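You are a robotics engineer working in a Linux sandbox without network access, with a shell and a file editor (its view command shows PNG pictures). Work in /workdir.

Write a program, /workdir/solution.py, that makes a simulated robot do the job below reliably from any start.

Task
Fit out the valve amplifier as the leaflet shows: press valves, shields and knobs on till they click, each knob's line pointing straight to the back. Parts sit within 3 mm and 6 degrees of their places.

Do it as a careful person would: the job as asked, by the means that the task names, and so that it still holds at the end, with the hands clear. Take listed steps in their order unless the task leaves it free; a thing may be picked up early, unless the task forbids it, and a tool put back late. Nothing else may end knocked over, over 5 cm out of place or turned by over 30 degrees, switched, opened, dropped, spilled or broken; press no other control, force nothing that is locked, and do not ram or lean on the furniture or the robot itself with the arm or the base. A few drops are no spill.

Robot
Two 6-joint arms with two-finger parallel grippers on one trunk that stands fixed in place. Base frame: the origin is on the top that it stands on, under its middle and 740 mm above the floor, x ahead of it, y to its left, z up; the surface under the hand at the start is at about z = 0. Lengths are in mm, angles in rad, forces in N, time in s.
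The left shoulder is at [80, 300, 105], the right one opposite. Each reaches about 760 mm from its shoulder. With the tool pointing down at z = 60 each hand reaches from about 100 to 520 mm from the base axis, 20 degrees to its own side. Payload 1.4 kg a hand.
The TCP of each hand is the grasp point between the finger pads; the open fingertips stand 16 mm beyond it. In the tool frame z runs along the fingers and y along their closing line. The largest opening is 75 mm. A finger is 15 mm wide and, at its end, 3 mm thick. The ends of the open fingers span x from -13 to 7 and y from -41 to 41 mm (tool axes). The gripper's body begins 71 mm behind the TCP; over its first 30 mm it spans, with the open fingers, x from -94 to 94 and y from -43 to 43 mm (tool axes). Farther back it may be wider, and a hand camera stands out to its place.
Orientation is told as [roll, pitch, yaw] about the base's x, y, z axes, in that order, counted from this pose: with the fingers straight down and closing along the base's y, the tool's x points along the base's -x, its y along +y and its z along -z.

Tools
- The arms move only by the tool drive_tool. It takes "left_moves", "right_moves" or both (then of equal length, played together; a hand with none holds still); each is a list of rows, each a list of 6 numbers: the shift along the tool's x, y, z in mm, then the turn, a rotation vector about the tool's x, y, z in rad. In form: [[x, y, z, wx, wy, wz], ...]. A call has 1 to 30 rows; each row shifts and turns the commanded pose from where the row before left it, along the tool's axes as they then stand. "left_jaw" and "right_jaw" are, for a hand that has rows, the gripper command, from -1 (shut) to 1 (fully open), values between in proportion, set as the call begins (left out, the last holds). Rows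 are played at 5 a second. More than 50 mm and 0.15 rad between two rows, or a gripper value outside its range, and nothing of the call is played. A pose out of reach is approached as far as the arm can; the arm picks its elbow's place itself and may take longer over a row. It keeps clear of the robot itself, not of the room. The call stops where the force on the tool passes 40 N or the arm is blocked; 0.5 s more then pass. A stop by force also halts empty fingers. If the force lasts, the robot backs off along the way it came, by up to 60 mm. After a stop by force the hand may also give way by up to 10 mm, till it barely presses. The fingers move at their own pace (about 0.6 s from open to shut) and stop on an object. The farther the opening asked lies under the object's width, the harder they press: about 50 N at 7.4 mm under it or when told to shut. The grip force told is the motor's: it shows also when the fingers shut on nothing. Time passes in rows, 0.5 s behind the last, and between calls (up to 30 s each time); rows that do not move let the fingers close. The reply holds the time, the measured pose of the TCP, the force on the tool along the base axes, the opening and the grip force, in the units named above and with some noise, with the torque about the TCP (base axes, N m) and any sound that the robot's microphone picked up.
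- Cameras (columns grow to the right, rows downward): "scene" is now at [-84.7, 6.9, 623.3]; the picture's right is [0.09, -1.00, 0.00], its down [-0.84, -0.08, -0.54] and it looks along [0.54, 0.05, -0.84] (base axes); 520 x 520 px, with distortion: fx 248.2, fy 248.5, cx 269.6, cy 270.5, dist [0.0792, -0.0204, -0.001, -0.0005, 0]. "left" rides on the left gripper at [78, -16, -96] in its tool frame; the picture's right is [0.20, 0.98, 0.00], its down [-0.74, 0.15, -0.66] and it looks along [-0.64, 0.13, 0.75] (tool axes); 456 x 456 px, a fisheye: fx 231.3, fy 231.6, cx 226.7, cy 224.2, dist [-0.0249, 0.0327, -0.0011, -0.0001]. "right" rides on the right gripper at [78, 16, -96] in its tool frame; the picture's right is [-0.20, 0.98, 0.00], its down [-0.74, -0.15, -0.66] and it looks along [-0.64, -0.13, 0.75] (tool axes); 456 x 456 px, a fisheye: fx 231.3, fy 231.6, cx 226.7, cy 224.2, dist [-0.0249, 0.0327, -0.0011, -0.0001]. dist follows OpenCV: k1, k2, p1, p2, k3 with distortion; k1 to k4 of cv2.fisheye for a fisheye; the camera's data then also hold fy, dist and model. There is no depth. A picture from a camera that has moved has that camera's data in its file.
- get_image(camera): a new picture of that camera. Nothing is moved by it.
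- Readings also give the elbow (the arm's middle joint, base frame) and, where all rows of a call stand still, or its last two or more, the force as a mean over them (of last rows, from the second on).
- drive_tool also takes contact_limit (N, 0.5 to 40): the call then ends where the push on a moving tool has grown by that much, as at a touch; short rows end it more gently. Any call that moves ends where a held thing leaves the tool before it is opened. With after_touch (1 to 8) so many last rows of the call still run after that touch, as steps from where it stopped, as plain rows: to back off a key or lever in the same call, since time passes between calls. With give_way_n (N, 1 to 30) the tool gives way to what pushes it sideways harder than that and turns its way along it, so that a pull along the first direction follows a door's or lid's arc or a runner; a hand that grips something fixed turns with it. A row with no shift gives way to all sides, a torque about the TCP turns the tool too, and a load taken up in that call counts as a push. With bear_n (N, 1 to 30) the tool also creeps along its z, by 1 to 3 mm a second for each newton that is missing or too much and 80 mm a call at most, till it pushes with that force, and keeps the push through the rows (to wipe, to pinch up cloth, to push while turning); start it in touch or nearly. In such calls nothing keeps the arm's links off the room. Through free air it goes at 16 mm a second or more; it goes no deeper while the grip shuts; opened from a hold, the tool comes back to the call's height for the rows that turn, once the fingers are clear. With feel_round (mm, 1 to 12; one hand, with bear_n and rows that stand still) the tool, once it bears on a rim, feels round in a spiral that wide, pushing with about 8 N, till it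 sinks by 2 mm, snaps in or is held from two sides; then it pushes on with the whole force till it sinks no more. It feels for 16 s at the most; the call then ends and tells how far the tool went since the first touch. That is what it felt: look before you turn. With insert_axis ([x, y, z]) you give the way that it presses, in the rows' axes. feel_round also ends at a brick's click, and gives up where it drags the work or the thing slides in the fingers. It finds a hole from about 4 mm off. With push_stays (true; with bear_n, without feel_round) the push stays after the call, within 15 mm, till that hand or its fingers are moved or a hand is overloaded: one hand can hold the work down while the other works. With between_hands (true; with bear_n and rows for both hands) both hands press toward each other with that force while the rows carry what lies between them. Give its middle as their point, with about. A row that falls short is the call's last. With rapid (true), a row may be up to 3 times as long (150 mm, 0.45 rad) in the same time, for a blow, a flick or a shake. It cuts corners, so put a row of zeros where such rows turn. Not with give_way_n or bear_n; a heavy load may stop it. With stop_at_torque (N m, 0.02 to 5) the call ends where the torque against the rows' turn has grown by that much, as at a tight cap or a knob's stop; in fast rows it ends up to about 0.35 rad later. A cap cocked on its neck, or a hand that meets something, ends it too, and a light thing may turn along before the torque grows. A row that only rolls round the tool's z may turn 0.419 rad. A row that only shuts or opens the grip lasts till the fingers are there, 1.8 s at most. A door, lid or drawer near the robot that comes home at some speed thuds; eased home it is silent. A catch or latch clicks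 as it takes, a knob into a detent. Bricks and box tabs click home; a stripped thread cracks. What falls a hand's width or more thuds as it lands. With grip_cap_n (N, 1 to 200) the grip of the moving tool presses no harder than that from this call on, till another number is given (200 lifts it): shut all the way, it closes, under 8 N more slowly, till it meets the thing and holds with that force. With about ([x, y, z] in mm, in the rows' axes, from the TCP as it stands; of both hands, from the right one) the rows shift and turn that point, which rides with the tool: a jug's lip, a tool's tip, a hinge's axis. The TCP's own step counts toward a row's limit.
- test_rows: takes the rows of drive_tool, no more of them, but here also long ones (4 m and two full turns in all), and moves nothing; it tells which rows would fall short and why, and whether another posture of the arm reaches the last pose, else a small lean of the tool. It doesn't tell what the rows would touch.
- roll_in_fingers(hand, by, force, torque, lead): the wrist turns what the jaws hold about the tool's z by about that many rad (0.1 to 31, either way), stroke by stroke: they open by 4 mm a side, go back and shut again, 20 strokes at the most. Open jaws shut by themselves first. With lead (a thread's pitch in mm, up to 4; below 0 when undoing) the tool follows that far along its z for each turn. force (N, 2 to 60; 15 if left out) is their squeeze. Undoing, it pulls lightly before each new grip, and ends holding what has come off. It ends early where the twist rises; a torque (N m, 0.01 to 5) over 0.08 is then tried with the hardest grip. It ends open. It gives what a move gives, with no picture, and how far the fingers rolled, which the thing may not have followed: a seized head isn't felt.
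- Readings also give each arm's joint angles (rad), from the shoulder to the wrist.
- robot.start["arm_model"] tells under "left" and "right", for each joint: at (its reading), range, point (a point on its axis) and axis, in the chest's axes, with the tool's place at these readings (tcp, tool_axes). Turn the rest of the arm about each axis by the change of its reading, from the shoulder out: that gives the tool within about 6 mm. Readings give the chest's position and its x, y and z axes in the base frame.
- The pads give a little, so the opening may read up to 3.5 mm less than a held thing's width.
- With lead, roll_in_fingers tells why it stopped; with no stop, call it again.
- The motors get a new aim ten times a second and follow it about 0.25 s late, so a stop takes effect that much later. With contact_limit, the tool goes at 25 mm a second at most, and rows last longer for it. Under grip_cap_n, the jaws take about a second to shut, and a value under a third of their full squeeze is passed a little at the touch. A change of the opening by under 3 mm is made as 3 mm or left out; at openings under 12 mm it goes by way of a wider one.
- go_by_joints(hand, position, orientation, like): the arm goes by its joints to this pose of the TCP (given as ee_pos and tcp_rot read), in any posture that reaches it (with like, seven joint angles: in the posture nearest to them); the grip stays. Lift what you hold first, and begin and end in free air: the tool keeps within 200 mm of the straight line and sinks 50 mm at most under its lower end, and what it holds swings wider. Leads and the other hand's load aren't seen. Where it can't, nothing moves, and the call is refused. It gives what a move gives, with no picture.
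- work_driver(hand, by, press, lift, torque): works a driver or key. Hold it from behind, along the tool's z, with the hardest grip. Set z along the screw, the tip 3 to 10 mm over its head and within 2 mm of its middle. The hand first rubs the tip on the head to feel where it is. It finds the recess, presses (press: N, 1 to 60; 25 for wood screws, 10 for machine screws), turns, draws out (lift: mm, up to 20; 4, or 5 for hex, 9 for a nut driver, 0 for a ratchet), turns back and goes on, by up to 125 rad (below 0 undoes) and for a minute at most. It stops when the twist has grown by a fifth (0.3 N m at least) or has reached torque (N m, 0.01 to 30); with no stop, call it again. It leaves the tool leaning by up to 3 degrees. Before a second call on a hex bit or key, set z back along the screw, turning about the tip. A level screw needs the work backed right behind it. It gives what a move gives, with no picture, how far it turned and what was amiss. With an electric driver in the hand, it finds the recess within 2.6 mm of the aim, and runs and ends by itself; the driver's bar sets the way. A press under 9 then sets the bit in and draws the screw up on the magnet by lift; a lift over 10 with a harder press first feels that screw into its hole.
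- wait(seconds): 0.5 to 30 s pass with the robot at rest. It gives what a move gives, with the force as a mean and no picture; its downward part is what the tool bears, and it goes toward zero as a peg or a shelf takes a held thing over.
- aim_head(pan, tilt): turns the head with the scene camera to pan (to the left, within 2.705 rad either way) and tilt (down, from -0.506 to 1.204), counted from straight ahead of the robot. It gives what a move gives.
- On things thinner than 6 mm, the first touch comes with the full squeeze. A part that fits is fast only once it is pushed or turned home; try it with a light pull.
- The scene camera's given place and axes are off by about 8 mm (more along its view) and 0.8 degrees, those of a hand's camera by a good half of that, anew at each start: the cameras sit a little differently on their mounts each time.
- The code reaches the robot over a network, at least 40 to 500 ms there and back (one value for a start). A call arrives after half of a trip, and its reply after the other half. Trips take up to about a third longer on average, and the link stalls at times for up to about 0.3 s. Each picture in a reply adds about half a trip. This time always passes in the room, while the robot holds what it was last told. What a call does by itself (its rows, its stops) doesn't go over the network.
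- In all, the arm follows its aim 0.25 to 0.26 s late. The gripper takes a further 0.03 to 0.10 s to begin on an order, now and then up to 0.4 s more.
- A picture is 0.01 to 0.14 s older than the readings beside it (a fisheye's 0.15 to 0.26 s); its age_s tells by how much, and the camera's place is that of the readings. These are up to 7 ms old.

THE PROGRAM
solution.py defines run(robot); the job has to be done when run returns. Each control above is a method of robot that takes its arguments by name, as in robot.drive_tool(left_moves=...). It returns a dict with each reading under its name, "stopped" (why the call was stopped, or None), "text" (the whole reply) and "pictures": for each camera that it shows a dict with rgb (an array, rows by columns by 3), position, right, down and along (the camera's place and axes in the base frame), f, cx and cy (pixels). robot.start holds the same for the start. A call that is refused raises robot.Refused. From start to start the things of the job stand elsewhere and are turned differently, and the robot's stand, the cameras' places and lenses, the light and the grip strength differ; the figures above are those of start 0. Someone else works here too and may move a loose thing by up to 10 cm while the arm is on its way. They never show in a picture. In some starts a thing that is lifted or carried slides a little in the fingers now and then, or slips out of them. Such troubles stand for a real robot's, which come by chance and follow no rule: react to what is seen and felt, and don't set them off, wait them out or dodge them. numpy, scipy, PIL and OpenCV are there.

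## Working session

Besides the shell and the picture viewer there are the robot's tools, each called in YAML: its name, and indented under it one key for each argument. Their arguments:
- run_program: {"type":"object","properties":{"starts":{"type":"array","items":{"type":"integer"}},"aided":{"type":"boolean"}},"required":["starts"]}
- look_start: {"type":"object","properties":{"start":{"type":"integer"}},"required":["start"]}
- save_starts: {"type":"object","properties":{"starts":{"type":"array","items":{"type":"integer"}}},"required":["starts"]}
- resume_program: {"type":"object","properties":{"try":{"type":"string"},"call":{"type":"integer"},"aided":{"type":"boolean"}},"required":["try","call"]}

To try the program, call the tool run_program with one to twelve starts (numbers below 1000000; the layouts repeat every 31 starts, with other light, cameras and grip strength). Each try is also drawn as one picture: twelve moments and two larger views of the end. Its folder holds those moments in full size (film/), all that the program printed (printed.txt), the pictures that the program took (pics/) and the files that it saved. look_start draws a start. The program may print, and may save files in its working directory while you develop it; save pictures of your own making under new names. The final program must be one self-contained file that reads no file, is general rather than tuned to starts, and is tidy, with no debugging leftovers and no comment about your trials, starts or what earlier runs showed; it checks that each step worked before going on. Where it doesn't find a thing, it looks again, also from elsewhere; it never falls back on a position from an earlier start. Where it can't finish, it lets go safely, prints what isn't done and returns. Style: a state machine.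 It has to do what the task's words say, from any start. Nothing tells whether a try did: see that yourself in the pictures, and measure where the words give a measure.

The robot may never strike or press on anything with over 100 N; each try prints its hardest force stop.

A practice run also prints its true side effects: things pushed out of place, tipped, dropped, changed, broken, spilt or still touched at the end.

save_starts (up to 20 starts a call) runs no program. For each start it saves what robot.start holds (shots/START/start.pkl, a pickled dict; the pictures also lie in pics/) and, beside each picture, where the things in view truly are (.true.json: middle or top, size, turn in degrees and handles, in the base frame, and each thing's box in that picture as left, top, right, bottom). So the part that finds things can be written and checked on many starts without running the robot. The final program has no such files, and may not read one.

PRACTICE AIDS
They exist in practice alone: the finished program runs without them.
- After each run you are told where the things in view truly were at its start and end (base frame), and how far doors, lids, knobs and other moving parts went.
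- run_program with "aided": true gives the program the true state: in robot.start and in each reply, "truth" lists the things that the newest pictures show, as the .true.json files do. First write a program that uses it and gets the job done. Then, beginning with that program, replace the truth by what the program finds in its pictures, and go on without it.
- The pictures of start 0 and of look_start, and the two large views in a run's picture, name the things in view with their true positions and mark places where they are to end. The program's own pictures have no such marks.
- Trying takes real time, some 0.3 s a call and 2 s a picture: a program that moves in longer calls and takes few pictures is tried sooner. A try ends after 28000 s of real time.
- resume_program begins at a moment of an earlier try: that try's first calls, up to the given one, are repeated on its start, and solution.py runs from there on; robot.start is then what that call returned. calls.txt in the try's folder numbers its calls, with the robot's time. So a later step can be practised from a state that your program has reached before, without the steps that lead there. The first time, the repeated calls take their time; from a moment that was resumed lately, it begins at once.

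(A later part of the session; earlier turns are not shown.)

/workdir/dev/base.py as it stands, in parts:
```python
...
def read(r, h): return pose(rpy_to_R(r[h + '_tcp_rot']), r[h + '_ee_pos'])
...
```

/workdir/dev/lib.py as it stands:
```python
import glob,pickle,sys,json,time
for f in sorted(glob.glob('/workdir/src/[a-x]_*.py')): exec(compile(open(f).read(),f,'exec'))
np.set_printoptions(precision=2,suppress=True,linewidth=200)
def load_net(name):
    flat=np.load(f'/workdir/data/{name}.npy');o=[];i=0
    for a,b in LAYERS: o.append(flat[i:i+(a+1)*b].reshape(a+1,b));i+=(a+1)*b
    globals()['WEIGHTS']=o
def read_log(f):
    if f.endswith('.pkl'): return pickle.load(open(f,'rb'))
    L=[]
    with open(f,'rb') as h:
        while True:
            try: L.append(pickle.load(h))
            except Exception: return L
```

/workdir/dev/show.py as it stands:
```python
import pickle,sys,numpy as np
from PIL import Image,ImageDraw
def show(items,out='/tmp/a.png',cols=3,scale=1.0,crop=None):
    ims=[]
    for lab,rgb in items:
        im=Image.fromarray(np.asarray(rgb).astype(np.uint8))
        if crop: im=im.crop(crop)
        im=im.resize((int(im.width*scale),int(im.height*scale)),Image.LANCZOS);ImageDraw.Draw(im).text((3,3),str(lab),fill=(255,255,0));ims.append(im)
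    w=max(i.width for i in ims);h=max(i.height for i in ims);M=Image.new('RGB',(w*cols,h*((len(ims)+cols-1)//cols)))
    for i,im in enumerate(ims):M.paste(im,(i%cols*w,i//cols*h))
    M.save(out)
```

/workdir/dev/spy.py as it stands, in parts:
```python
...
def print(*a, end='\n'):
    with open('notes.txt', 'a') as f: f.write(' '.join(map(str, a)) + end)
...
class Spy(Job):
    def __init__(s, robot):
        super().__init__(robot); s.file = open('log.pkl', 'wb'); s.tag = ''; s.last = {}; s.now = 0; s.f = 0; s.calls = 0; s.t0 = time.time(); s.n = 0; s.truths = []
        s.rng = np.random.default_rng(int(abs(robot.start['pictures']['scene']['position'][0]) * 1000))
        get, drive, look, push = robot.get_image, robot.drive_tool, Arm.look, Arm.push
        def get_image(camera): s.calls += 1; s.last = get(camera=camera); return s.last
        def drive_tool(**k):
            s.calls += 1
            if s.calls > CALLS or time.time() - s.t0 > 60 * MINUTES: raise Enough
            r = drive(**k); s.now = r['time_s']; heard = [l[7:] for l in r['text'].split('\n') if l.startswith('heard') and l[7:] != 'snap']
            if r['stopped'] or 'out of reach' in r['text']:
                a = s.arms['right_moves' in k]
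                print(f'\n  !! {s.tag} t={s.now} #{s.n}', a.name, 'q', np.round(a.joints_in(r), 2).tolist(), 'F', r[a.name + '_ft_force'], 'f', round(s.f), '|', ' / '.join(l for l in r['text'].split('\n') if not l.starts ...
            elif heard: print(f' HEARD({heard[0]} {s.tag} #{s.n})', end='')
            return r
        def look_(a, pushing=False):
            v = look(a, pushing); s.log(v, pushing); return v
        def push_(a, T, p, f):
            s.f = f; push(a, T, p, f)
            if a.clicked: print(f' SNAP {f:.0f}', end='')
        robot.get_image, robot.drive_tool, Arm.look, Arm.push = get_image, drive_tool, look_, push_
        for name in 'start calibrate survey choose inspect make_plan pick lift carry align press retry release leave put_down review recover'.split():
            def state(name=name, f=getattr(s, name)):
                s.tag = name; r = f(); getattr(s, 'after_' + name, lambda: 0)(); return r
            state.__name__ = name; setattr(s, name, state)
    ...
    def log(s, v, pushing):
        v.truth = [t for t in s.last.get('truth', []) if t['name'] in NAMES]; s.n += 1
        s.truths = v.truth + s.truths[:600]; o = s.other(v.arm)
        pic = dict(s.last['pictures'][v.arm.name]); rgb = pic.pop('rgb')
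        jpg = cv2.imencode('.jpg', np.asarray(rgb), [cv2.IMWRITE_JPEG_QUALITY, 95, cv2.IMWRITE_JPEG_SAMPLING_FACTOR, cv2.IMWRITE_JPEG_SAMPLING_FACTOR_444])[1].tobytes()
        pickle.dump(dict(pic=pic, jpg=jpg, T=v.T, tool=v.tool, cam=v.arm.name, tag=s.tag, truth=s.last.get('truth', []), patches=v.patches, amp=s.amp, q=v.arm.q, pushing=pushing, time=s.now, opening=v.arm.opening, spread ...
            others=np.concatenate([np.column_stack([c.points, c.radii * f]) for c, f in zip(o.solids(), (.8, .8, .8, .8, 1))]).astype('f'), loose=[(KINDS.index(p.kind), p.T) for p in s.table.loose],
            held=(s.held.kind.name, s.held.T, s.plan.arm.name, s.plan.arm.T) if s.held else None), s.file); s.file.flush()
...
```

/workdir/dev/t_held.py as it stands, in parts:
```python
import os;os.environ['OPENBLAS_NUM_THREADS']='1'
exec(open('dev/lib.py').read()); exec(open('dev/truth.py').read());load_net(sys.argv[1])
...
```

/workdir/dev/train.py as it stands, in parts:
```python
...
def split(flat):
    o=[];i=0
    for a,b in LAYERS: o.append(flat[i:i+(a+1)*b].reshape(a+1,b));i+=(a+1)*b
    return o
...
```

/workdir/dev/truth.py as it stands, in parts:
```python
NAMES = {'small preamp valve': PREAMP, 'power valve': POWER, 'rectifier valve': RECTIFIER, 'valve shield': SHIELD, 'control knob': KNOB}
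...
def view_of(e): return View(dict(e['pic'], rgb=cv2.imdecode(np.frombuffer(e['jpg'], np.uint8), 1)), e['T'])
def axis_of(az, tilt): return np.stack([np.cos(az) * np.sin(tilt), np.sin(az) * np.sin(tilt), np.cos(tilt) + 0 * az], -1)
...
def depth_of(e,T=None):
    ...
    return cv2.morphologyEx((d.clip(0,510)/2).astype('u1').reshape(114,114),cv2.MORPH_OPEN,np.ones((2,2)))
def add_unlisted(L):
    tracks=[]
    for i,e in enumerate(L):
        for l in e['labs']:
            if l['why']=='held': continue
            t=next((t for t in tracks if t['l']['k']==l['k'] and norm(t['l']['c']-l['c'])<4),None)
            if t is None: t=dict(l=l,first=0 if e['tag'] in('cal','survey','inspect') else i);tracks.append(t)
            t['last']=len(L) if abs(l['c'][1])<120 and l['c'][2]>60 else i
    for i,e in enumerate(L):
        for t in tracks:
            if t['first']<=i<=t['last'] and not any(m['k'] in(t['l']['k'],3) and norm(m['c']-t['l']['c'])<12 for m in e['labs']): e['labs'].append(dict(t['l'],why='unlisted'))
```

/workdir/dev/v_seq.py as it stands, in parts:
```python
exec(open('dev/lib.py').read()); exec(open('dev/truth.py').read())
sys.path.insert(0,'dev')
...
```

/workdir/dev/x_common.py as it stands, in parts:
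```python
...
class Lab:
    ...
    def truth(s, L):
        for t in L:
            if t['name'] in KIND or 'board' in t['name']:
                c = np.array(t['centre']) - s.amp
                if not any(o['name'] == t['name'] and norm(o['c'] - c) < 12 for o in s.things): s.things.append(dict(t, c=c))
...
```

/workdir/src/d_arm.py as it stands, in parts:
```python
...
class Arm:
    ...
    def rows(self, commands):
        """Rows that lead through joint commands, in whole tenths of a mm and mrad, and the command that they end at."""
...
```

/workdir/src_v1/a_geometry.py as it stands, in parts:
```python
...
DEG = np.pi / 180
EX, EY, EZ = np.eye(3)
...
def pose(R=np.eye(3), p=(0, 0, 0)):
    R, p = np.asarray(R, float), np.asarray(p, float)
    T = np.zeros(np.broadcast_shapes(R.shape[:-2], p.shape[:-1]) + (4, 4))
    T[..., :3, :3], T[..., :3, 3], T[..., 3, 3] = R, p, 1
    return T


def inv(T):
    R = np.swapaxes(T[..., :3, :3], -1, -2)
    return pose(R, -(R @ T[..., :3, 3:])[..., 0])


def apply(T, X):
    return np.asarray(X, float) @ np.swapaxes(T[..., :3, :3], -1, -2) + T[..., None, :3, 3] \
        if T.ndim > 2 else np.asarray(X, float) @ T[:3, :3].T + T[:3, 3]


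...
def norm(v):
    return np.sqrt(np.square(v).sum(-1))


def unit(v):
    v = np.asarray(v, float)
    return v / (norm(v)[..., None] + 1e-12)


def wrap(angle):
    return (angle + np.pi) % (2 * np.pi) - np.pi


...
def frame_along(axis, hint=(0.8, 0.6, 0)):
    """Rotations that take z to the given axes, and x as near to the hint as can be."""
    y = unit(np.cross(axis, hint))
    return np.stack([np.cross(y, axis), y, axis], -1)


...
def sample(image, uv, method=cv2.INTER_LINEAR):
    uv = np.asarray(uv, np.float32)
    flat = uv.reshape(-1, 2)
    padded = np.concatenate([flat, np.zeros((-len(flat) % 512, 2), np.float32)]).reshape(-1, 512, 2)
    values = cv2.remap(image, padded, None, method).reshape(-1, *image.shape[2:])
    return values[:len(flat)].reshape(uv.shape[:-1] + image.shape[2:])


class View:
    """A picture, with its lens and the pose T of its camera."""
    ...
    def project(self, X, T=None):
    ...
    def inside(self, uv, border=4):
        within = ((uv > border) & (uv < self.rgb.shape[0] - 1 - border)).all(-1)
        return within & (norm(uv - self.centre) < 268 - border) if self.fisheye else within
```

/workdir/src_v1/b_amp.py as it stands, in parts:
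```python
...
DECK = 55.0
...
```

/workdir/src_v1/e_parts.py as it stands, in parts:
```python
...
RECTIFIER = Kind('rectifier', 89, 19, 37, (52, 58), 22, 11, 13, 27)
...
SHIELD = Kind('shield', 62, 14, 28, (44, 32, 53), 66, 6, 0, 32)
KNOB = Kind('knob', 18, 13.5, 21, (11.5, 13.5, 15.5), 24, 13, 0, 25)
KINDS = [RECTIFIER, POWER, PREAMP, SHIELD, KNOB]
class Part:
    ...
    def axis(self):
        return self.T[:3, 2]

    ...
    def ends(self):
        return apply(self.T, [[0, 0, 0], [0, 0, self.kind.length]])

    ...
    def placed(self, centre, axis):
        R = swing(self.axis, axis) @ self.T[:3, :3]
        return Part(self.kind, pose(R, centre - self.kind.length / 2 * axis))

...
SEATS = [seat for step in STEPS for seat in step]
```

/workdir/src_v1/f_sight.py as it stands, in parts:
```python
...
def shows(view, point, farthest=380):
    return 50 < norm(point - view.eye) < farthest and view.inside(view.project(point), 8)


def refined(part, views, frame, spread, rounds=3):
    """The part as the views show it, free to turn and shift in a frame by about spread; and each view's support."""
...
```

```bash
cd /workdir && mkdir -p sets && cat > dev/labels.py <<'E'
# usage: labels.py net logs... -> sets/NAME.idx (+ .bin); sets/NAME.tracks lists the lying parts
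import os;os.environ['OPENBLAS_NUM_THREADS']='1'
exec(open('dev/lib.py').read()); exec(open('dev/truth.py').read());load_net(sys.argv[1])
from scipy.ndimage import convolve1d
TH=np.arange(720)*.5*DEG;PS=np.arange(-12,12.1,1)*DEG
AX=np.stack([np.sin(TH)[:,None]*np.cos(PS),np.sin(PS)+0*TH[:,None],np.cos(TH)[:,None]*np.cos(PS)],-1)
G=np.arange(-360,360)*.5
def blur(p,chance,kind):
    k=(G==0)+.02*np.exp(-np.abs(G)/.5)+chance*np.exp(-np.abs(G)/7)+1e-9
    p=np.fft.irfft(np.fft.rfft(p,axis=0)*np.fft.rfft(np.fft.ifftshift(k))[:,None],axis=0).clip(1e-14)
    w=.002+chance*(8 if kind is RECTIFIER else 1);p=convolve1d(p,[w/4,w,1,w,w/4],axis=1,mode='constant');return p/p.sum()
def parts_in(e): return [(NAMES[t['name']],np.array(t['centre'])-e['amp'],t) for t in e['truth'] if t['name'] in NAMES]
def sigma(e): return .35 if e['patches']>=10 else .7 if e['patches']>=5 else 3. if e['pushing'] else 1.6
def holds(L):
    mount={e['cam']:inv(e['tool'])@e['T'] for e in L};segs=[];cur=None
    for i,e in enumerate(L):
        if not e['held']: cur=None;continue
        k=next(k for k in KINDS if k.name==e['held'][0]);own=e['cam']==e['held'][2]
        if cur is None or cur['kind'] is not k or cur['arm']!=e['held'][2]: cur=dict(kind=k,arm=e['held'][2],obs=[],T0=e['held'][1]);segs.append(cur)
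        if own: cur['obs'].append(dict(tool=e['T']@inv(mount[e['cam']]),s=sigma(e),idx=[],t=None,time=e['time'],tag=e['tag']))
        if not cur['obs'] or cur['obs'][-1]['time']!=e['time']: continue
        o=cur['obs'][-1];o['idx'].append(i);c=apply(o['tool'],Part(k,e['held'][1]).centre)
        near=[(norm(p-c),p,t) for kk,p,t in parts_in(e) if kk is k and norm(p-c)<30 and abs(apply(inv(o['tool']),p)[1])<6]
        if near and o['t'] is None and e['opening' ]>0: _,o['c'],o['t']=min(near,key=lambda x:x[0])
    for s in segs:
        k=s['kind'];O=[o for o in s['obs'] if o['t'] is not None and k.width-6<L[o['idx'][0]]['opening']<2*k.radius+2];s['O']=O
        if not O: continue
        runs=[]
        for o in O:
            o['ct']=apply(inv(o['tool']),o['c']);o['new']=True
            if runs:
                w=np.array([1/p['s']**2 for p in runs[-1]]);m=w@np.array([p['ct'] for p in runs[-1]])/w.sum();o['new']=norm(o['ct']-m)>2.9*np.sqrt(o['s']**2+1/w.sum()) or norm(o['ct']-m)>3
            if o['new']: runs.append([])
            runs[-1].append(o)
        for r in runs:
            w=np.array([1/p['s']**2 for p in r]);m=w@np.array([p['ct'] for p in r])/w.sum()
            for o in r: o['m'],o['ms']=m,max(np.sqrt(1/w.sum()),.45*min(p['s'] for p in r))
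        a0=s['T0'][:3,2];d=wrap(TH-np.arctan2(a0[0],a0[2]))/DEG
        p=(np.exp(-np.abs(d)/2)+.3*np.exp(-(180-np.abs(d))/2)+1e-6)[:,None]*np.exp(-np.abs(PS/DEG)/(2 if k is RECTIFIER else .7));p/=p.sum();F=[]
        for o in O:
            o['ch']=.02 if o['new'] else .002 if o['tag'] in('press','retry') else 2e-4;st=.45 if o['s']<.8 else .7
            o['like']=(np.exp(-np.square((np.arccos((AX@o['tool'][2,:3]).clip(-1,1))/DEG-o['t']['tilt'])/st)/2)+1e-8).astype('f')
            p=blur(p,o['ch'],k)*o['like'];p/=p.sum();F.append(p.astype('f'))
        b=np.ones_like(p)
        for o,f in zip(O[::-1],F[::-1]):
            post=f*b;post/=post.sum();a=np.einsum('ij,ijk->k',post,AX);o['sd']=np.sqrt(max(2*(1-norm(a)),0))/DEG;o['a']=unit(a);b=blur(b*o.pop('like'),o['ch'],k)
    return segs
def track_axis(tr,L,hint):
    k,c,t=tr['k'],tr['c'],tr['t'];tilt=t['tilt']*DEG
    if t['tilt']<=1 or t['tilt']>=179: return EZ*np.sign(np.cos(tilt)),'stand',9
    seat=min((s for s in SEATS if s.kind is k),key=lambda s:norm((s.centre-c)[:2]));d=(c-seat.ends[0])[:2]
    if t['tilt']<20 and c[2]>DECK and abs(norm(d)-k.length/2*np.sin(tilt))<1.1 and k is not KNOB: return axis_of(np.arctan2(d[1],d[0]),tilt),'stand',9
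    if t['tilt']<=3 and k is KNOB: return EZ,'stand',9
    idx=[]
    for i in sorted(tr['idx'],key=lambda i:norm(L[i]['T'][:3,3]-c)+60*(L[i]['tag']=='pick')):
        eye=L[i]['T'][:3,3]
        if len(idx)<7 and norm(eye-c)<330 and all(norm(eye-L[j]['T'][:3,3])>40 for j in idx): idx.append(i)
    V=[view_of(L[i]) for i in idx]
    for v,i in zip(V,idx): v.doubt=1.5*sigma(L[i])
    V=[v for v in V if shows(v,c)];flat=abs(t['tilt']-90)<5;yaw=t['yaw']*DEG;res=[]
    if flat and hint is not None and abs(np.sin(np.arctan2(hint[1],hint[0])-yaw))>.8:
        az=yaw+np.pi/2*np.sign(np.sin(np.arctan2(hint[1],hint[0])-yaw));return axis_of(az,tilt),'lying',8
    if len(V)<2: return None,'unknown',0
    for az in (yaw+np.pi/2,yaw-np.pi/2) if flat else np.arange(8 if 20<t['tilt']<160 else 4)*np.pi/(4 if 20<t['tilt']<160 else 2):
        p,sup=refined(Part(k,np.eye(4)).placed(c,axis_of(az,tilt)),V,pose(p=c),(.1,.1,2 if flat else 40,.5,.5,.5),2 if flat else 3);res.append((sup.sum(),az if flat else np.arctan2(p.axis[1],p.axis[0])))
    best=max(res);other=max([r[0] for r in res if abs(wrap(r[1]-best[1]))>.6],default=0);margin=best[0]-other
    if not flat and (best[0]<1.2 or margin<.25*best[0] and t['tilt']>4): return None,'unknown',0
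    return axis_of(best[1],tilt),'lying' if t['tilt']>12 else 'stand',margin if flat else 7
FLIPS=eval(open('dev/flips.txt').read()) if os.path.exists('dev/flips.txt') else {}
for f in sys.argv[2:]:
    name=os.path.basename(f)[:-4];L=read_log(f);segs=holds(L);held={};t0=time.time();cnt={}
    for s in segs:
        for o in s['obs']:
            for i in o['idx']: held[i]=(s['kind'],o)
    tracks=[];rows=[]
    for i,e in enumerate(L):
        row=[];h=held.get(i)
        for k,c,t in parts_in(e):
            if h and h[0] is k and 'a' in h[1] and norm(c-h[1]['c'])<2.5: row.append((k,c,t,'held'));continue
            if e['held'] and e['held'][0]==k.name and norm(apply(e['held'][3],Part(k,e['held'][1]).centre)-c)<25: row.append((k,c,t,None));continue
            tr=next((r for r in tracks[::-1] if r['k'] is k and norm(r['c']-c)<(5 if t['tilt']>60 else 1.8) and abs(r['t']['tilt']-t['tilt'])<=(2 if t['tilt']>60 else 1) and (t['tilt']<60 or abs(np.sin((r['t']['yaw']-t['yaw'])*DEG))<.06)),None)
            if tr is None: tr=dict(k=k,c=c,t=t,idx=[]);tracks.append(tr)
            tr['idx'].append(i);row.append((k,c,t,tr))
        if h and 'a' in h[1] and not any(r[3]=='held' for r in row) and e['cam']==e['held'][2]: row.append((h[0],h[1]['c'],h[1]['t'],'held'))
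        rows.append(row)
    for n,tr in enumerate(tracks):
        hint=None
        for s in segs:
            for o in s['O'][:1]+s['O'][-1:]:
                if s['kind'] is tr['k'] and o['sd']<5 and norm((o['c']-tr['c'])[:2])<9 and abs(o['t']['tilt']-90)<15 and any(abs(p['t']['tilt']-90)>8 for p in s['O']) and min(abs(i-o['idx'][0]) for i in tr['idx'])<14: hint=o['tool'][:3,:3]@o['a']
        tr['a'],tr['why'],tr['margin']=track_axis(tr,L,hint)
    for tr in sorted(tracks,key=lambda r:-r['margin']):
        if tr['a'] is not None and abs(tr['t']['tilt']-90)<5:
            o=next((o for o in tracks if o['k'] is tr['k'] and o['a'] is not None and o['margin']>tr['margin'] and norm(o['c']-tr['c'])<20 and abs(o['a']@tr['a'])>.9),None)
            if o: tr['a']=tr['a']*np.where([1,1,0],np.sign(o['a']@tr['a']),1);tr['margin']=o['margin']-1e-3;tr['child']=o
    lying=[]
    for tr in tracks:
        if tr['a'] is not None and abs(tr['t']['tilt']-90)<5:
            root=tr
            while 'child' in root: root=root['child']
            key=(name,*root['c'].round().astype(int).tolist());fl=FLIPS.get(key,1)
            if root is tr: lying.append(dict(key=key,k=KINDS.index(tr['k']),c=tr['c'],a=tr['a']*(fl or 1),margin=tr['margin'],idx=tr['idx'],amp=L[0]['amp']))
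            if fl==0 or tr['margin']<.6 and key not in FLIPS: tr['why']='unknown'
            tr['final']=tr['a']*[fl,fl,1]
    out=[];blob=open(f'sets/{name}.bin','wb')
    for i,(e,row) in enumerate(zip(L,rows)):
        labs=[];noise=sigma(e)
        for k,c,t,tr in row:
            l=dict(k=KINDS.index(k),c=c,a=None,why='unknown')
            if tr=='held':
                o=held[i][1];own=e['cam']==e['held'][2];m=apply(o['tool'],o['m'])
                if o['sd']<1.6+2*(k is KNOB): l.update(a=o['tool'][:3,:3]@o['a'],why='held',c=m if own else m.clip(c-.5,c+.5) if o['s']<.8 else c,noise=max(o['ms'],.25*o['sd']) if own else np.hypot(noise,.2*o['sd']))
            elif tr and tr['why']!='unknown':
                a=tr.get('final',tr['a'])
                if abs(t['tilt']-90)<5 and abs(tr['t']['tilt']-90)<5: az=t['yaw']*DEG+np.pi/2;a=axis_of(az+np.pi*(axis_of(az,np.pi/2)@a<0),t['tilt']*DEG)
                seat=next((s for s in SEATS if s.kind is k and norm(s.centre-c)<1 and t['tilt']<=1),None)
                l.update(a=a,why=tr['why'],c=seat.centre if seat and t['tilt']==0 else c)
            cnt[l['why']]=cnt.get(l['why'],0)+1;labs.append(l)
        labs=[l for l in labs if not(l['k']==2 and any(m['k']==3 and norm(m['c']-l['c'])<22 and abs(l['c'][0])<5 for m in labs))]
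        png=cv2.imencode('.png',depth_of(e))[1].tobytes();at=blob.tell();blob.write(e['jpg']);blob.write(png)
        out.append(dict(at=(at,len(e['jpg']),len(png)),pic={k:e['pic'][k] for k in('f','fy','cx','cy','dist','model')},T=e['T'],labs=labs,noise=noise,tag=e['tag'],run=name,i=i,cam=e['cam'],own=bool(e['held']) and e['held'][2]==e['cam'],holding=e['held'] and e['held'][0]))
    for e in out:
        if e['tag']=='calibrate': e['tag']='cal'
    add_unlisted(out)
    for e in out:
        e['labs']=[l for l in e['labs'] if l['why']!='unlisted' or not any(m['why']=='held' and norm(m['c']-l['c'])<30 for m in e['labs'])]
    eyes=np.array([e['T'][:3,3] for e in out]);Z=np.array([e['T'][:3,2] for e in out]);H=np.array([str(e['holding'])+e['cam'] for e in out])
    same=(norm(eyes[:,None]-eyes)<18)&(Z@Z.T>.985)&(H[:,None]==H)
    for e,n in zip(out,same.sum(1)): e['weight']=n**-.8
    pickle.dump(out,open(f'sets/{name}.idx','wb'));pickle.dump(lying,open(f'sets/{name}.tracks','wb'))
    sd=[o['sd'] for s in segs for o in s['O']]
    print(name,len(out),cnt,f"weight {sum(e['weight'] for e in out):.0f} sd {np.percentile(sd or [0],[50,90])} lying {len(lying)} unsure {sum(l['margin']<7 for l in lying)} {time.time()-t0:.0f}s",flush=True)
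E
(python3 dev/labels.py net0 data/022_start10[0-5].log data/020_start41.pkl > /tmp/l1.txt 2>&1 &
python3 dev/labels.py net0 data/022_start10[6-9].log data/022_start11*.log data/021*.log data/020_start44.pkl > /tmp/l2.txt 2>&1; wait); cat /tmp/l1.txt /tmp/l2.txt
```

```text
022_start100 505 {'lying': 366, 'stand': 4656, 'unknown': 910, 'held': 277} weight 428 sd [0.25 0.77] lying 7 unsure 3 15s
022_start101 474 {'lying': 1451, 'stand': 3090, 'unknown': 845, 'held': 245} weight 391 sd [0.27 1.06] lying 12 unsure 7 20s
022_start102 485 {'unknown': 1197, 'stand': 3531, 'lying': 805, 'held': 261} weight 398 sd [0.27 0.54] lying 7 unsure 4 21s
022_start103 546 {'stand': 5066, 'lying': 1286, 'unknown': 262, 'held': 238} weight 458 sd [0.34 6.68] lying 11 unsure 7 19s
022_start104 745 {'stand': 6027, 'unknown': 1490, 'lying': 1063, 'held': 678} weight 92 sd [0.1  0.36] lying 2 unsure 2 20s
022_start105 443 {'lying': 517, 'stand': 4839, 'held': 265, 'unknown': 3} weight 375 sd [0.22 0.47] lying 3 unsure 1 13s
020_start41 82 {'stand': 705, 'lying': 164, 'unknown': 164} weight 82 sd [0. 0.] lying 2 unsure 2 5s
022_start106 406 {'stand': 4691, 'lying': 140, 'held': 245, 'unknown': 28} weight 279 sd [0.4  1.59] lying 1 unsure 0 11s
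022_start107 451 {'stand': 3912, 'unknown': 1071, 'held': 230, 'lying': 374} weight 359 sd [0.38 0.95] lying 12 unsure 7 14s
022_start108 404 {'stand': 3534, 'lying': 923, 'unknown': 406, 'held': 253} weight 272 sd [0.24 0.57] lying 4 unsure 2 12s
022_start109 501 {'stand': 5136, 'unknown': 189, 'lying': 911, 'held': 277} weight 420 sd [0.27 1.06] lying 7 unsure 3 15s
022_start110 192 {'lying': 768, 'stand': 1473, 'held': 96} weight 157 sd [0.26 0.37] lying 4 unsure 4 5s
022_start111 558 {'stand': 5802, 'unknown': 356, 'lying': 358, 'held': 336} weight 438 sd [0.36 0.88] lying 7 unsure 2 15s
021_start41 153 {'stand': 1306, 'lying': 306, 'unknown': 306, 'held': 26} weight 148 sd [0.26 0.5 ] lying 2 unsure 2 4s
020_start44 2225 {'lying': 6479, 'stand': 18668, 'held': 1761, 'unknown': 1928} weight 605 sd [0.26 0.72] lying 9 unsure 6 77s
```

```bash
cd /workdir && cat > dev/v_tracks.py <<'E'
exec(open('dev/lib.py').read()); exec(open('dev/truth.py').read())
sys.path.insert(0,'dev')
from show import show
import os
FLIPS=eval(open('dev/flips.txt').read()) if os.path.exists('dev/flips.txt') else {}
items=[];keys=[];lo,hi=float(sys.argv[1]),float(sys.argv[2])
for f in sorted(x for a in sys.argv[3:] for x in glob.glob(f'sets/{a}.tracks')):
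    T=[t for t in pickle.load(open(f,'rb')) if lo<=t['margin']<hi and t['key'] not in FLIPS]
    if not T: continue
    S=pickle.load(open(f[:-6]+'idx','rb'));blob=open(f[:-6]+'bin','rb')
    for t in T:
        c,a=t['c'],t['a'];row=[];V=[S[i] for i in t['idx'] if View(dict(S[i]['pic'],rgb=np.zeros((456,456,3),'u1')),S[i]['T']).inside(View(dict(S[i]['pic'],rgb=np.zeros((8,8,3),'u1')),S[i]['T']).project(c),25) and S[i]['tag'] in('survey','inspect','cal')]
        if not V: continue
        for s in(-1,1):
            e=max(V,key=lambda e:min(unit(e['T'][:3,3]-c)@a*s,.7)-norm(e['T'][:3,3]-c)/350);blob.seek(e['at'][0]);v=view_of(dict(e,jpg=blob.read(e['at'][1])))
            F=frame_along(unit(c-v.eye),a);u,w=np.meshgrid(np.arange(-45,45,.5),np.arange(-22,22,.5));row.append(sample(v.rgb,v.project(c+u[...,None]*F[:,0]+w[...,None]*F[:,1]),cv2.INTER_CUBIC))
        items.append((f"{len(items)} m{t['margin']:.1f} n{len(t['idx'])}",(255*(np.vstack(row)/255)**.7).astype(np.uint8)));keys.append(t['key'])
pickle.dump(keys,open('/tmp/keys.pkl','wb'));show(items,'/tmp/a.png',cols=9,scale=1);print(len(items))
E
python3 dev/v_tracks.py 0 7 '02*'
```

```text
52
```

View /tmp/a.png

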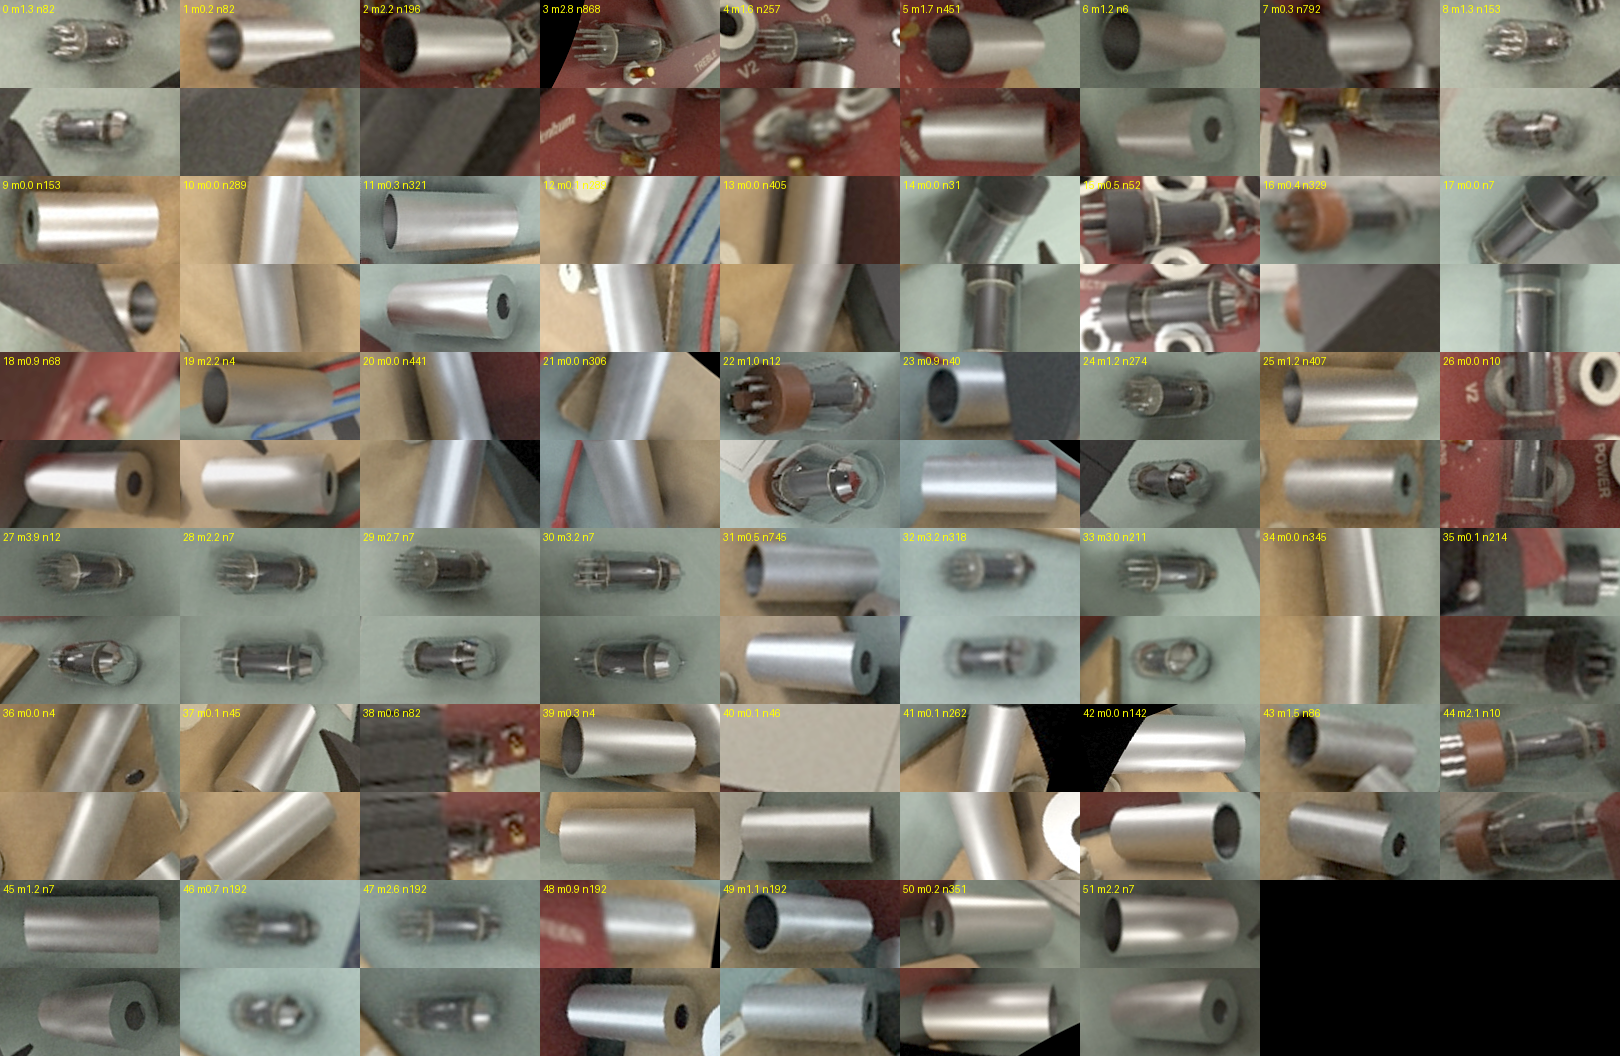

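```bash
cd /workdir && python3 - <<'E'
s=open('dev/labels.py').read()
a=s.index("    if flat and hint is not None");b=s.index("FLIPS=")
s=s[:a]+'''    def snapped(az): d=wrap(4*(az-yaw))/4;return az-d*(abs(d)<5*DEG)
    if flat and hint is not None: return axis_of(snapped(np.arctan2(hint[1],hint[0])),tilt),'lying',8
    if len(V)<2: return None,'unknown',0
    for az in yaw+np.arange(8 if 20<t['tilt']<160 else 4)*np.pi/(4 if 20<t['tilt']<160 else 2):
        p,sup=refined(Part(k,np.eye(4)).placed(c,axis_of(az,tilt)),V,pose(p=c),(.1,.1,40,.5,.5,.5),3);res.append((sup.sum(),np.arctan2(p.axis[1],p.axis[0])))
    best=max(res);other=max([r[0] for r in res if abs(wrap(r[1]-best[1]))>.6],default=0);margin=best[0]-other
    if best[0]<1 or not flat and margin<.25*best[0] and t['tilt']>4: return None,'unknown',0
    return axis_of(snapped(best[1]) if flat else best[1],tilt),'lying' if t['tilt']>12 else 'stand',margin if flat else 7
'''+s[b:]
s=s.replace("az=t['yaw']*DEG+np.pi/2;a=axis_of(az+np.pi*(axis_of(az,np.pi/2)@a<0),t['tilt']*DEG)","a=axis_of(np.arctan2(a[1],a[0]),t['tilt']*DEG)")
s=s.replace("<(5 if t['tilt']>60 else 1.8)","<(3.5 if t['tilt']>60 else 1.8)").replace("tr['margin']<.6 and","tr['margin']<(1.5 if tr['k'] is SHIELD else .8) and")
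open('dev/labels.py','w').write(s)
E
cat > dev/label_all.sh <<'E'
net=$1; shift; A=(); B=(); i=0
for f in "$@"; do if ((i++%2)); then A+=($f); else B+=($f); fi; done
python3 dev/labels.py $net "${A[@]}" > /tmp/l1.txt 2>&1 &
python3 dev/labels.py $net "${B[@]}" > /tmp/l2.txt 2>&1; wait; cat /tmp/l1.txt /tmp/l2.txt | sort | tr -d "'{}:" | cut -c1-150
E
bash dev/label_all.sh net0 data/02*_start*; python3 dev/v_tracks.py 0 7 '02*'
```

```text
020_start41 82 stand 705, lying 164, unknown 164 weight 82 sd [0. 0.] lying 2 unsure 2 6s
020_start44 2225 lying 5173, stand 18668, held 1761, unknown 3234 weight 605 sd [0.26 0.72] lying 8 unsure 5 90s
021_start41 153 stand 1306, lying 306, unknown 306, held 26 weight 148 sd [0.26 0.5 ] lying 2 unsure 2 6s
022_start100 505 lying 944, stand 4656, unknown 332, held 277 weight 428 sd [0.25 0.77] lying 6 unsure 1 18s
022_start101 474 lying 1421, stand 3090, unknown 875, held 245 weight 391 sd [0.27 1.06] lying 10 unsure 4 23s
022_start102 485 unknown 796, stand 3531, lying 1206, held 261 weight 398 sd [0.27 0.54] lying 5 unsure 2 25s
022_start103 546 stand 5066, lying 889, unknown 659, held 238 weight 458 sd [0.34 6.68] lying 11 unsure 6 26s
022_start104 745 stand 6027, unknown 1490, lying 1063, held 678 weight 92 sd [0.1  0.36] lying 2 unsure 2 23s
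022_start105 443 lying 517, stand 4839, held 265, unknown 3 weight 375 sd [0.22 0.47] lying 3 unsure 1 12s
022_start106 406 stand 4691, lying 140, held 245, unknown 28 weight 279 sd [0.4  1.59] lying 1 unsure 0 9s
022_start107 451 stand 3912, unknown 1104, held 230, lying 341 weight 359 sd [0.38 0.95] lying 7 unsure 2 23s
022_start108 404 stand 3534, lying 923, unknown 406, held 253 weight 272 sd [0.24 0.57] lying 3 unsure 1 11s
022_start109 501 stand 5136, unknown 608, lying 492, held 277 weight 420 sd [0.27 1.06] lying 7 unsure 3 21s
022_start110 192 unknown 576, lying 192, stand 1473, held 96 weight 157 sd [0.26 0.37] lying 4 unsure 4 7s
022_start111 558 stand 5802, unknown 356, lying 358, held 336 weight 438 sd [0.36 0.88] lying 7 unsure 1 18s
36
```

```bash
cd /workdir && python3 - <<'E'
s=open('dev/labels.py').read()
s=s.replace("    for az in yaw+np.arange(8 if","""    if flat:
        az=np.arange(0,180,2)*DEG;A=axis_of(az,tilt);S=0
        for v in V:
            im=np.log(cv2.GaussianBlur(v.rgb.astype('f'),(0,0),.8)+10);n=unit(np.cross(A,c-v.eye))
            P=c+A[:,None,None]*np.linspace(-.36,.36,16)[:,None,None]*k.length+n[:,None,None]*np.arange(-k.radius-2,k.radius+2.1,1)[:,None]
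            d=np.diff(sample(im,v.project(P)),axis=2);x=np.sqrt(np.square(d.mean(1)).sum(-1)).sum(1)-.5*np.sqrt(d.var(1).sum(-1)).sum(1);S=S+(x-np.median(x))/(x.std()+.5)
        az=snapped(az[S.argmax()]);res=[refined(Part(k,np.eye(4)).placed(c,axis_of(a,tilt)),V,pose(p=c),(.1,.1,2,.5,.5,.5),2)[1].sum() for a in(az,az+np.pi)]
        return axis_of(az+np.pi*(res[1]>res[0]),tilt),'lying',abs(res[0]-res[1])
    for az in yaw+np.arange(8 if""").replace("(abs(d)<5*DEG)","(abs(d)<7*DEG)")
open('dev/labels.py','w').write(s)
E
bash dev/label_all.sh net0 data/02*_start* | awk '{print $1,$(NF-4),$(NF-3),$(NF-2),$(NF-1)}' | tr '\n' ';'; python3 dev/v_tracks.py 0 7 '02*'
```

```text
020_start41 lying 2 unsure 2;020_start44 lying 10 unsure 7;021_start41 lying 2 unsure 2;022_start100 lying 6 unsure 1;022_start101 lying 11 unsure 5;022_start102 lying 5 unsure 2;022_start103 lying 11 unsure 6;022_start104 lying 2 unsure 2;022_start105 lying 3 unsure 1;022_start106 lying 1 unsure 0;022_start107 lying 9 unsure 4;022_start108 lying 3 unsure 1;022_start109 lying 7 unsure 3;022_start110 lying 4 unsure 4;022_start111 lying 7 unsure 1;41
```

View /tmp/a.png

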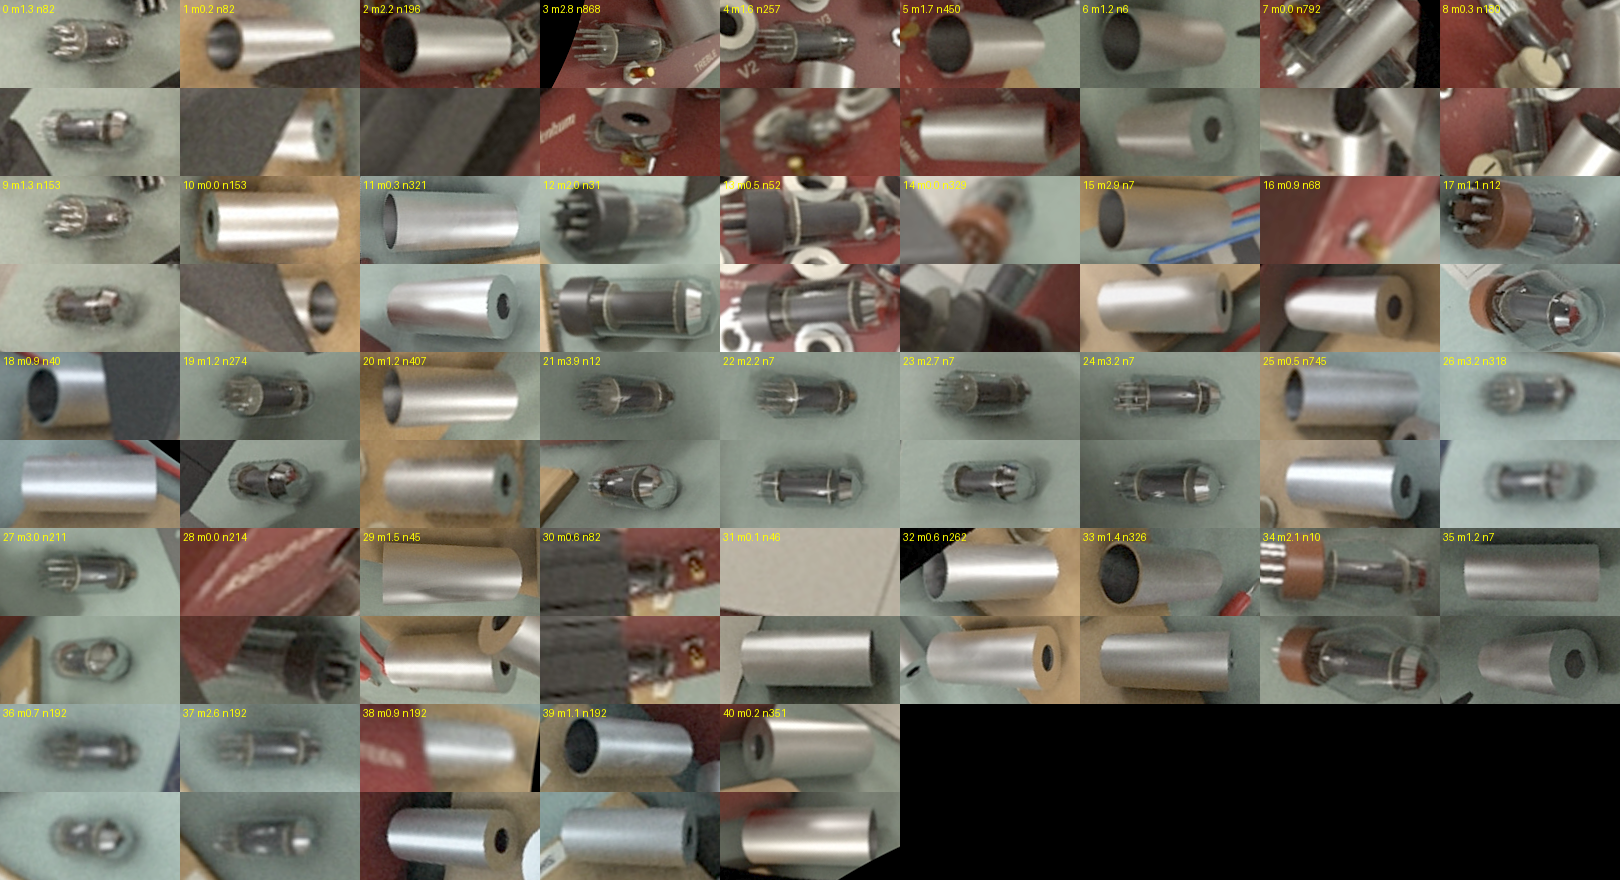

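```bash
cd /workdir && cat > dev/flip.py <<'E'
# flip.py "flipped numbers" "skipped numbers": records the look at the last v_tracks montage
import pickle,sys,os,glob
F=eval(open('dev/flips.txt').read()) if os.path.exists('dev/flips.txt') else {}
fl,sk=(set(map(int,a.split())) for a in sys.argv[1:3])
for n,key in enumerate(pickle.load(open('/tmp/keys.pkl','rb'))):
    a=next(t['a'] for t in pickle.load(open(f'sets/{key[0]}.tracks','rb')) if t['key']==key)*(-1 if n in fl else 1)
    F[key]=(0,0) if n in sk else (round(float(a[0]),2),round(float(a[1]),2))
open('dev/flips.txt','w').write(repr(F))
E
python3 dev/flip.py "10 28 31 40" "7 8 14 30"
sed -i "s/fl=FLIPS.get(key,1)/fl=np.sign(root['a'][:2]@FLIPS[key]) if key in FLIPS else 1/" dev/labels.py
bash dev/label_all.sh net0 data/02*_start* | cut -c1-90
python3 - <<'E'
import pickle,cv2,numpy as np
S=pickle.load(open('data/train0.set','rb'));blob=open('sets/old.bin','wb');out=[]
for e in S:
    png=cv2.imencode('.png',e.pop('depth'))[1].tobytes();jpg=e.pop('jpg');e['at']=(blob.tell(),len(jpg),len(png));blob.write(jpg);blob.write(png)
    e['weight']={'held':.5,'watch':.5}.get(e['tag'],.9);e['pic']={k:e['pic'][k] for k in('f','fy','cx','cy','dist','model')};out.append(e)
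pickle.dump(out,open('sets/old.idx','wb'))
import collections;print(collections.Counter(e['tag'] for e in out))
E
rm data/train0.set; du -sh sets
```

```text
020_start41 82 stand 705, lying 246, unknown 82 weight 82 sd [0. 0.] lying 2 unsure 2 3s
020_start44 2225 lying 6298, stand 18668, held 1761, unknown 2109 weight 605 sd [0.26 0.72
021_start41 153 stand 1306, lying 459, unknown 153, held 26 weight 148 sd [0.26 0.5 ] lyin
022_start100 505 lying 1265, stand 4656, held 277, unknown 11 weight 428 sd [0.25 0.77] ly
022_start101 474 lying 1949, stand 3090, held 245, unknown 347 weight 391 sd [0.27 1.06] l
022_start102 485 unknown 450, stand 3531, lying 1552, held 261 weight 398 sd [0.27 0.54] l
022_start103 546 stand 5066, lying 1296, unknown 252, held 238 weight 458 sd [0.34 6.68] l
022_start104 745 stand 6027, unknown 745, lying 1808, held 678 weight 92 sd [0.1  0.36] ly
022_start105 443 lying 517, stand 4839, held 265, unknown 3 weight 375 sd [0.22 0.47] lyin
022_start106 406 stand 4691, lying 140, held 245, unknown 28 weight 279 sd [0.4  1.59] lyi
022_start107 451 stand 3912, unknown 439, lying 1006, held 230 weight 359 sd [0.38 0.95] l
022_start108 404 stand 3534, lying 1326, held 253, unknown 3 weight 272 sd [0.24 0.57] lyi
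022_start109 501 stand 5136, unknown 189, lying 911, held 277 weight 420 sd [0.27 1.06] ly
022_start110 192 lying 768, stand 1473, held 96 weight 157 sd [0.26 0.37] lying 4 unsure 4
022_start111 558 stand 5802, lying 709, held 336, unknown 5 weight 438 sd [0.36 0.88] lyin
Counter({'held': 797, 'watch': 683, 'cal': 326, 'inspect': 293, 'after': 227, 'pre': 220, 'survey': 168})
913M	sets
```

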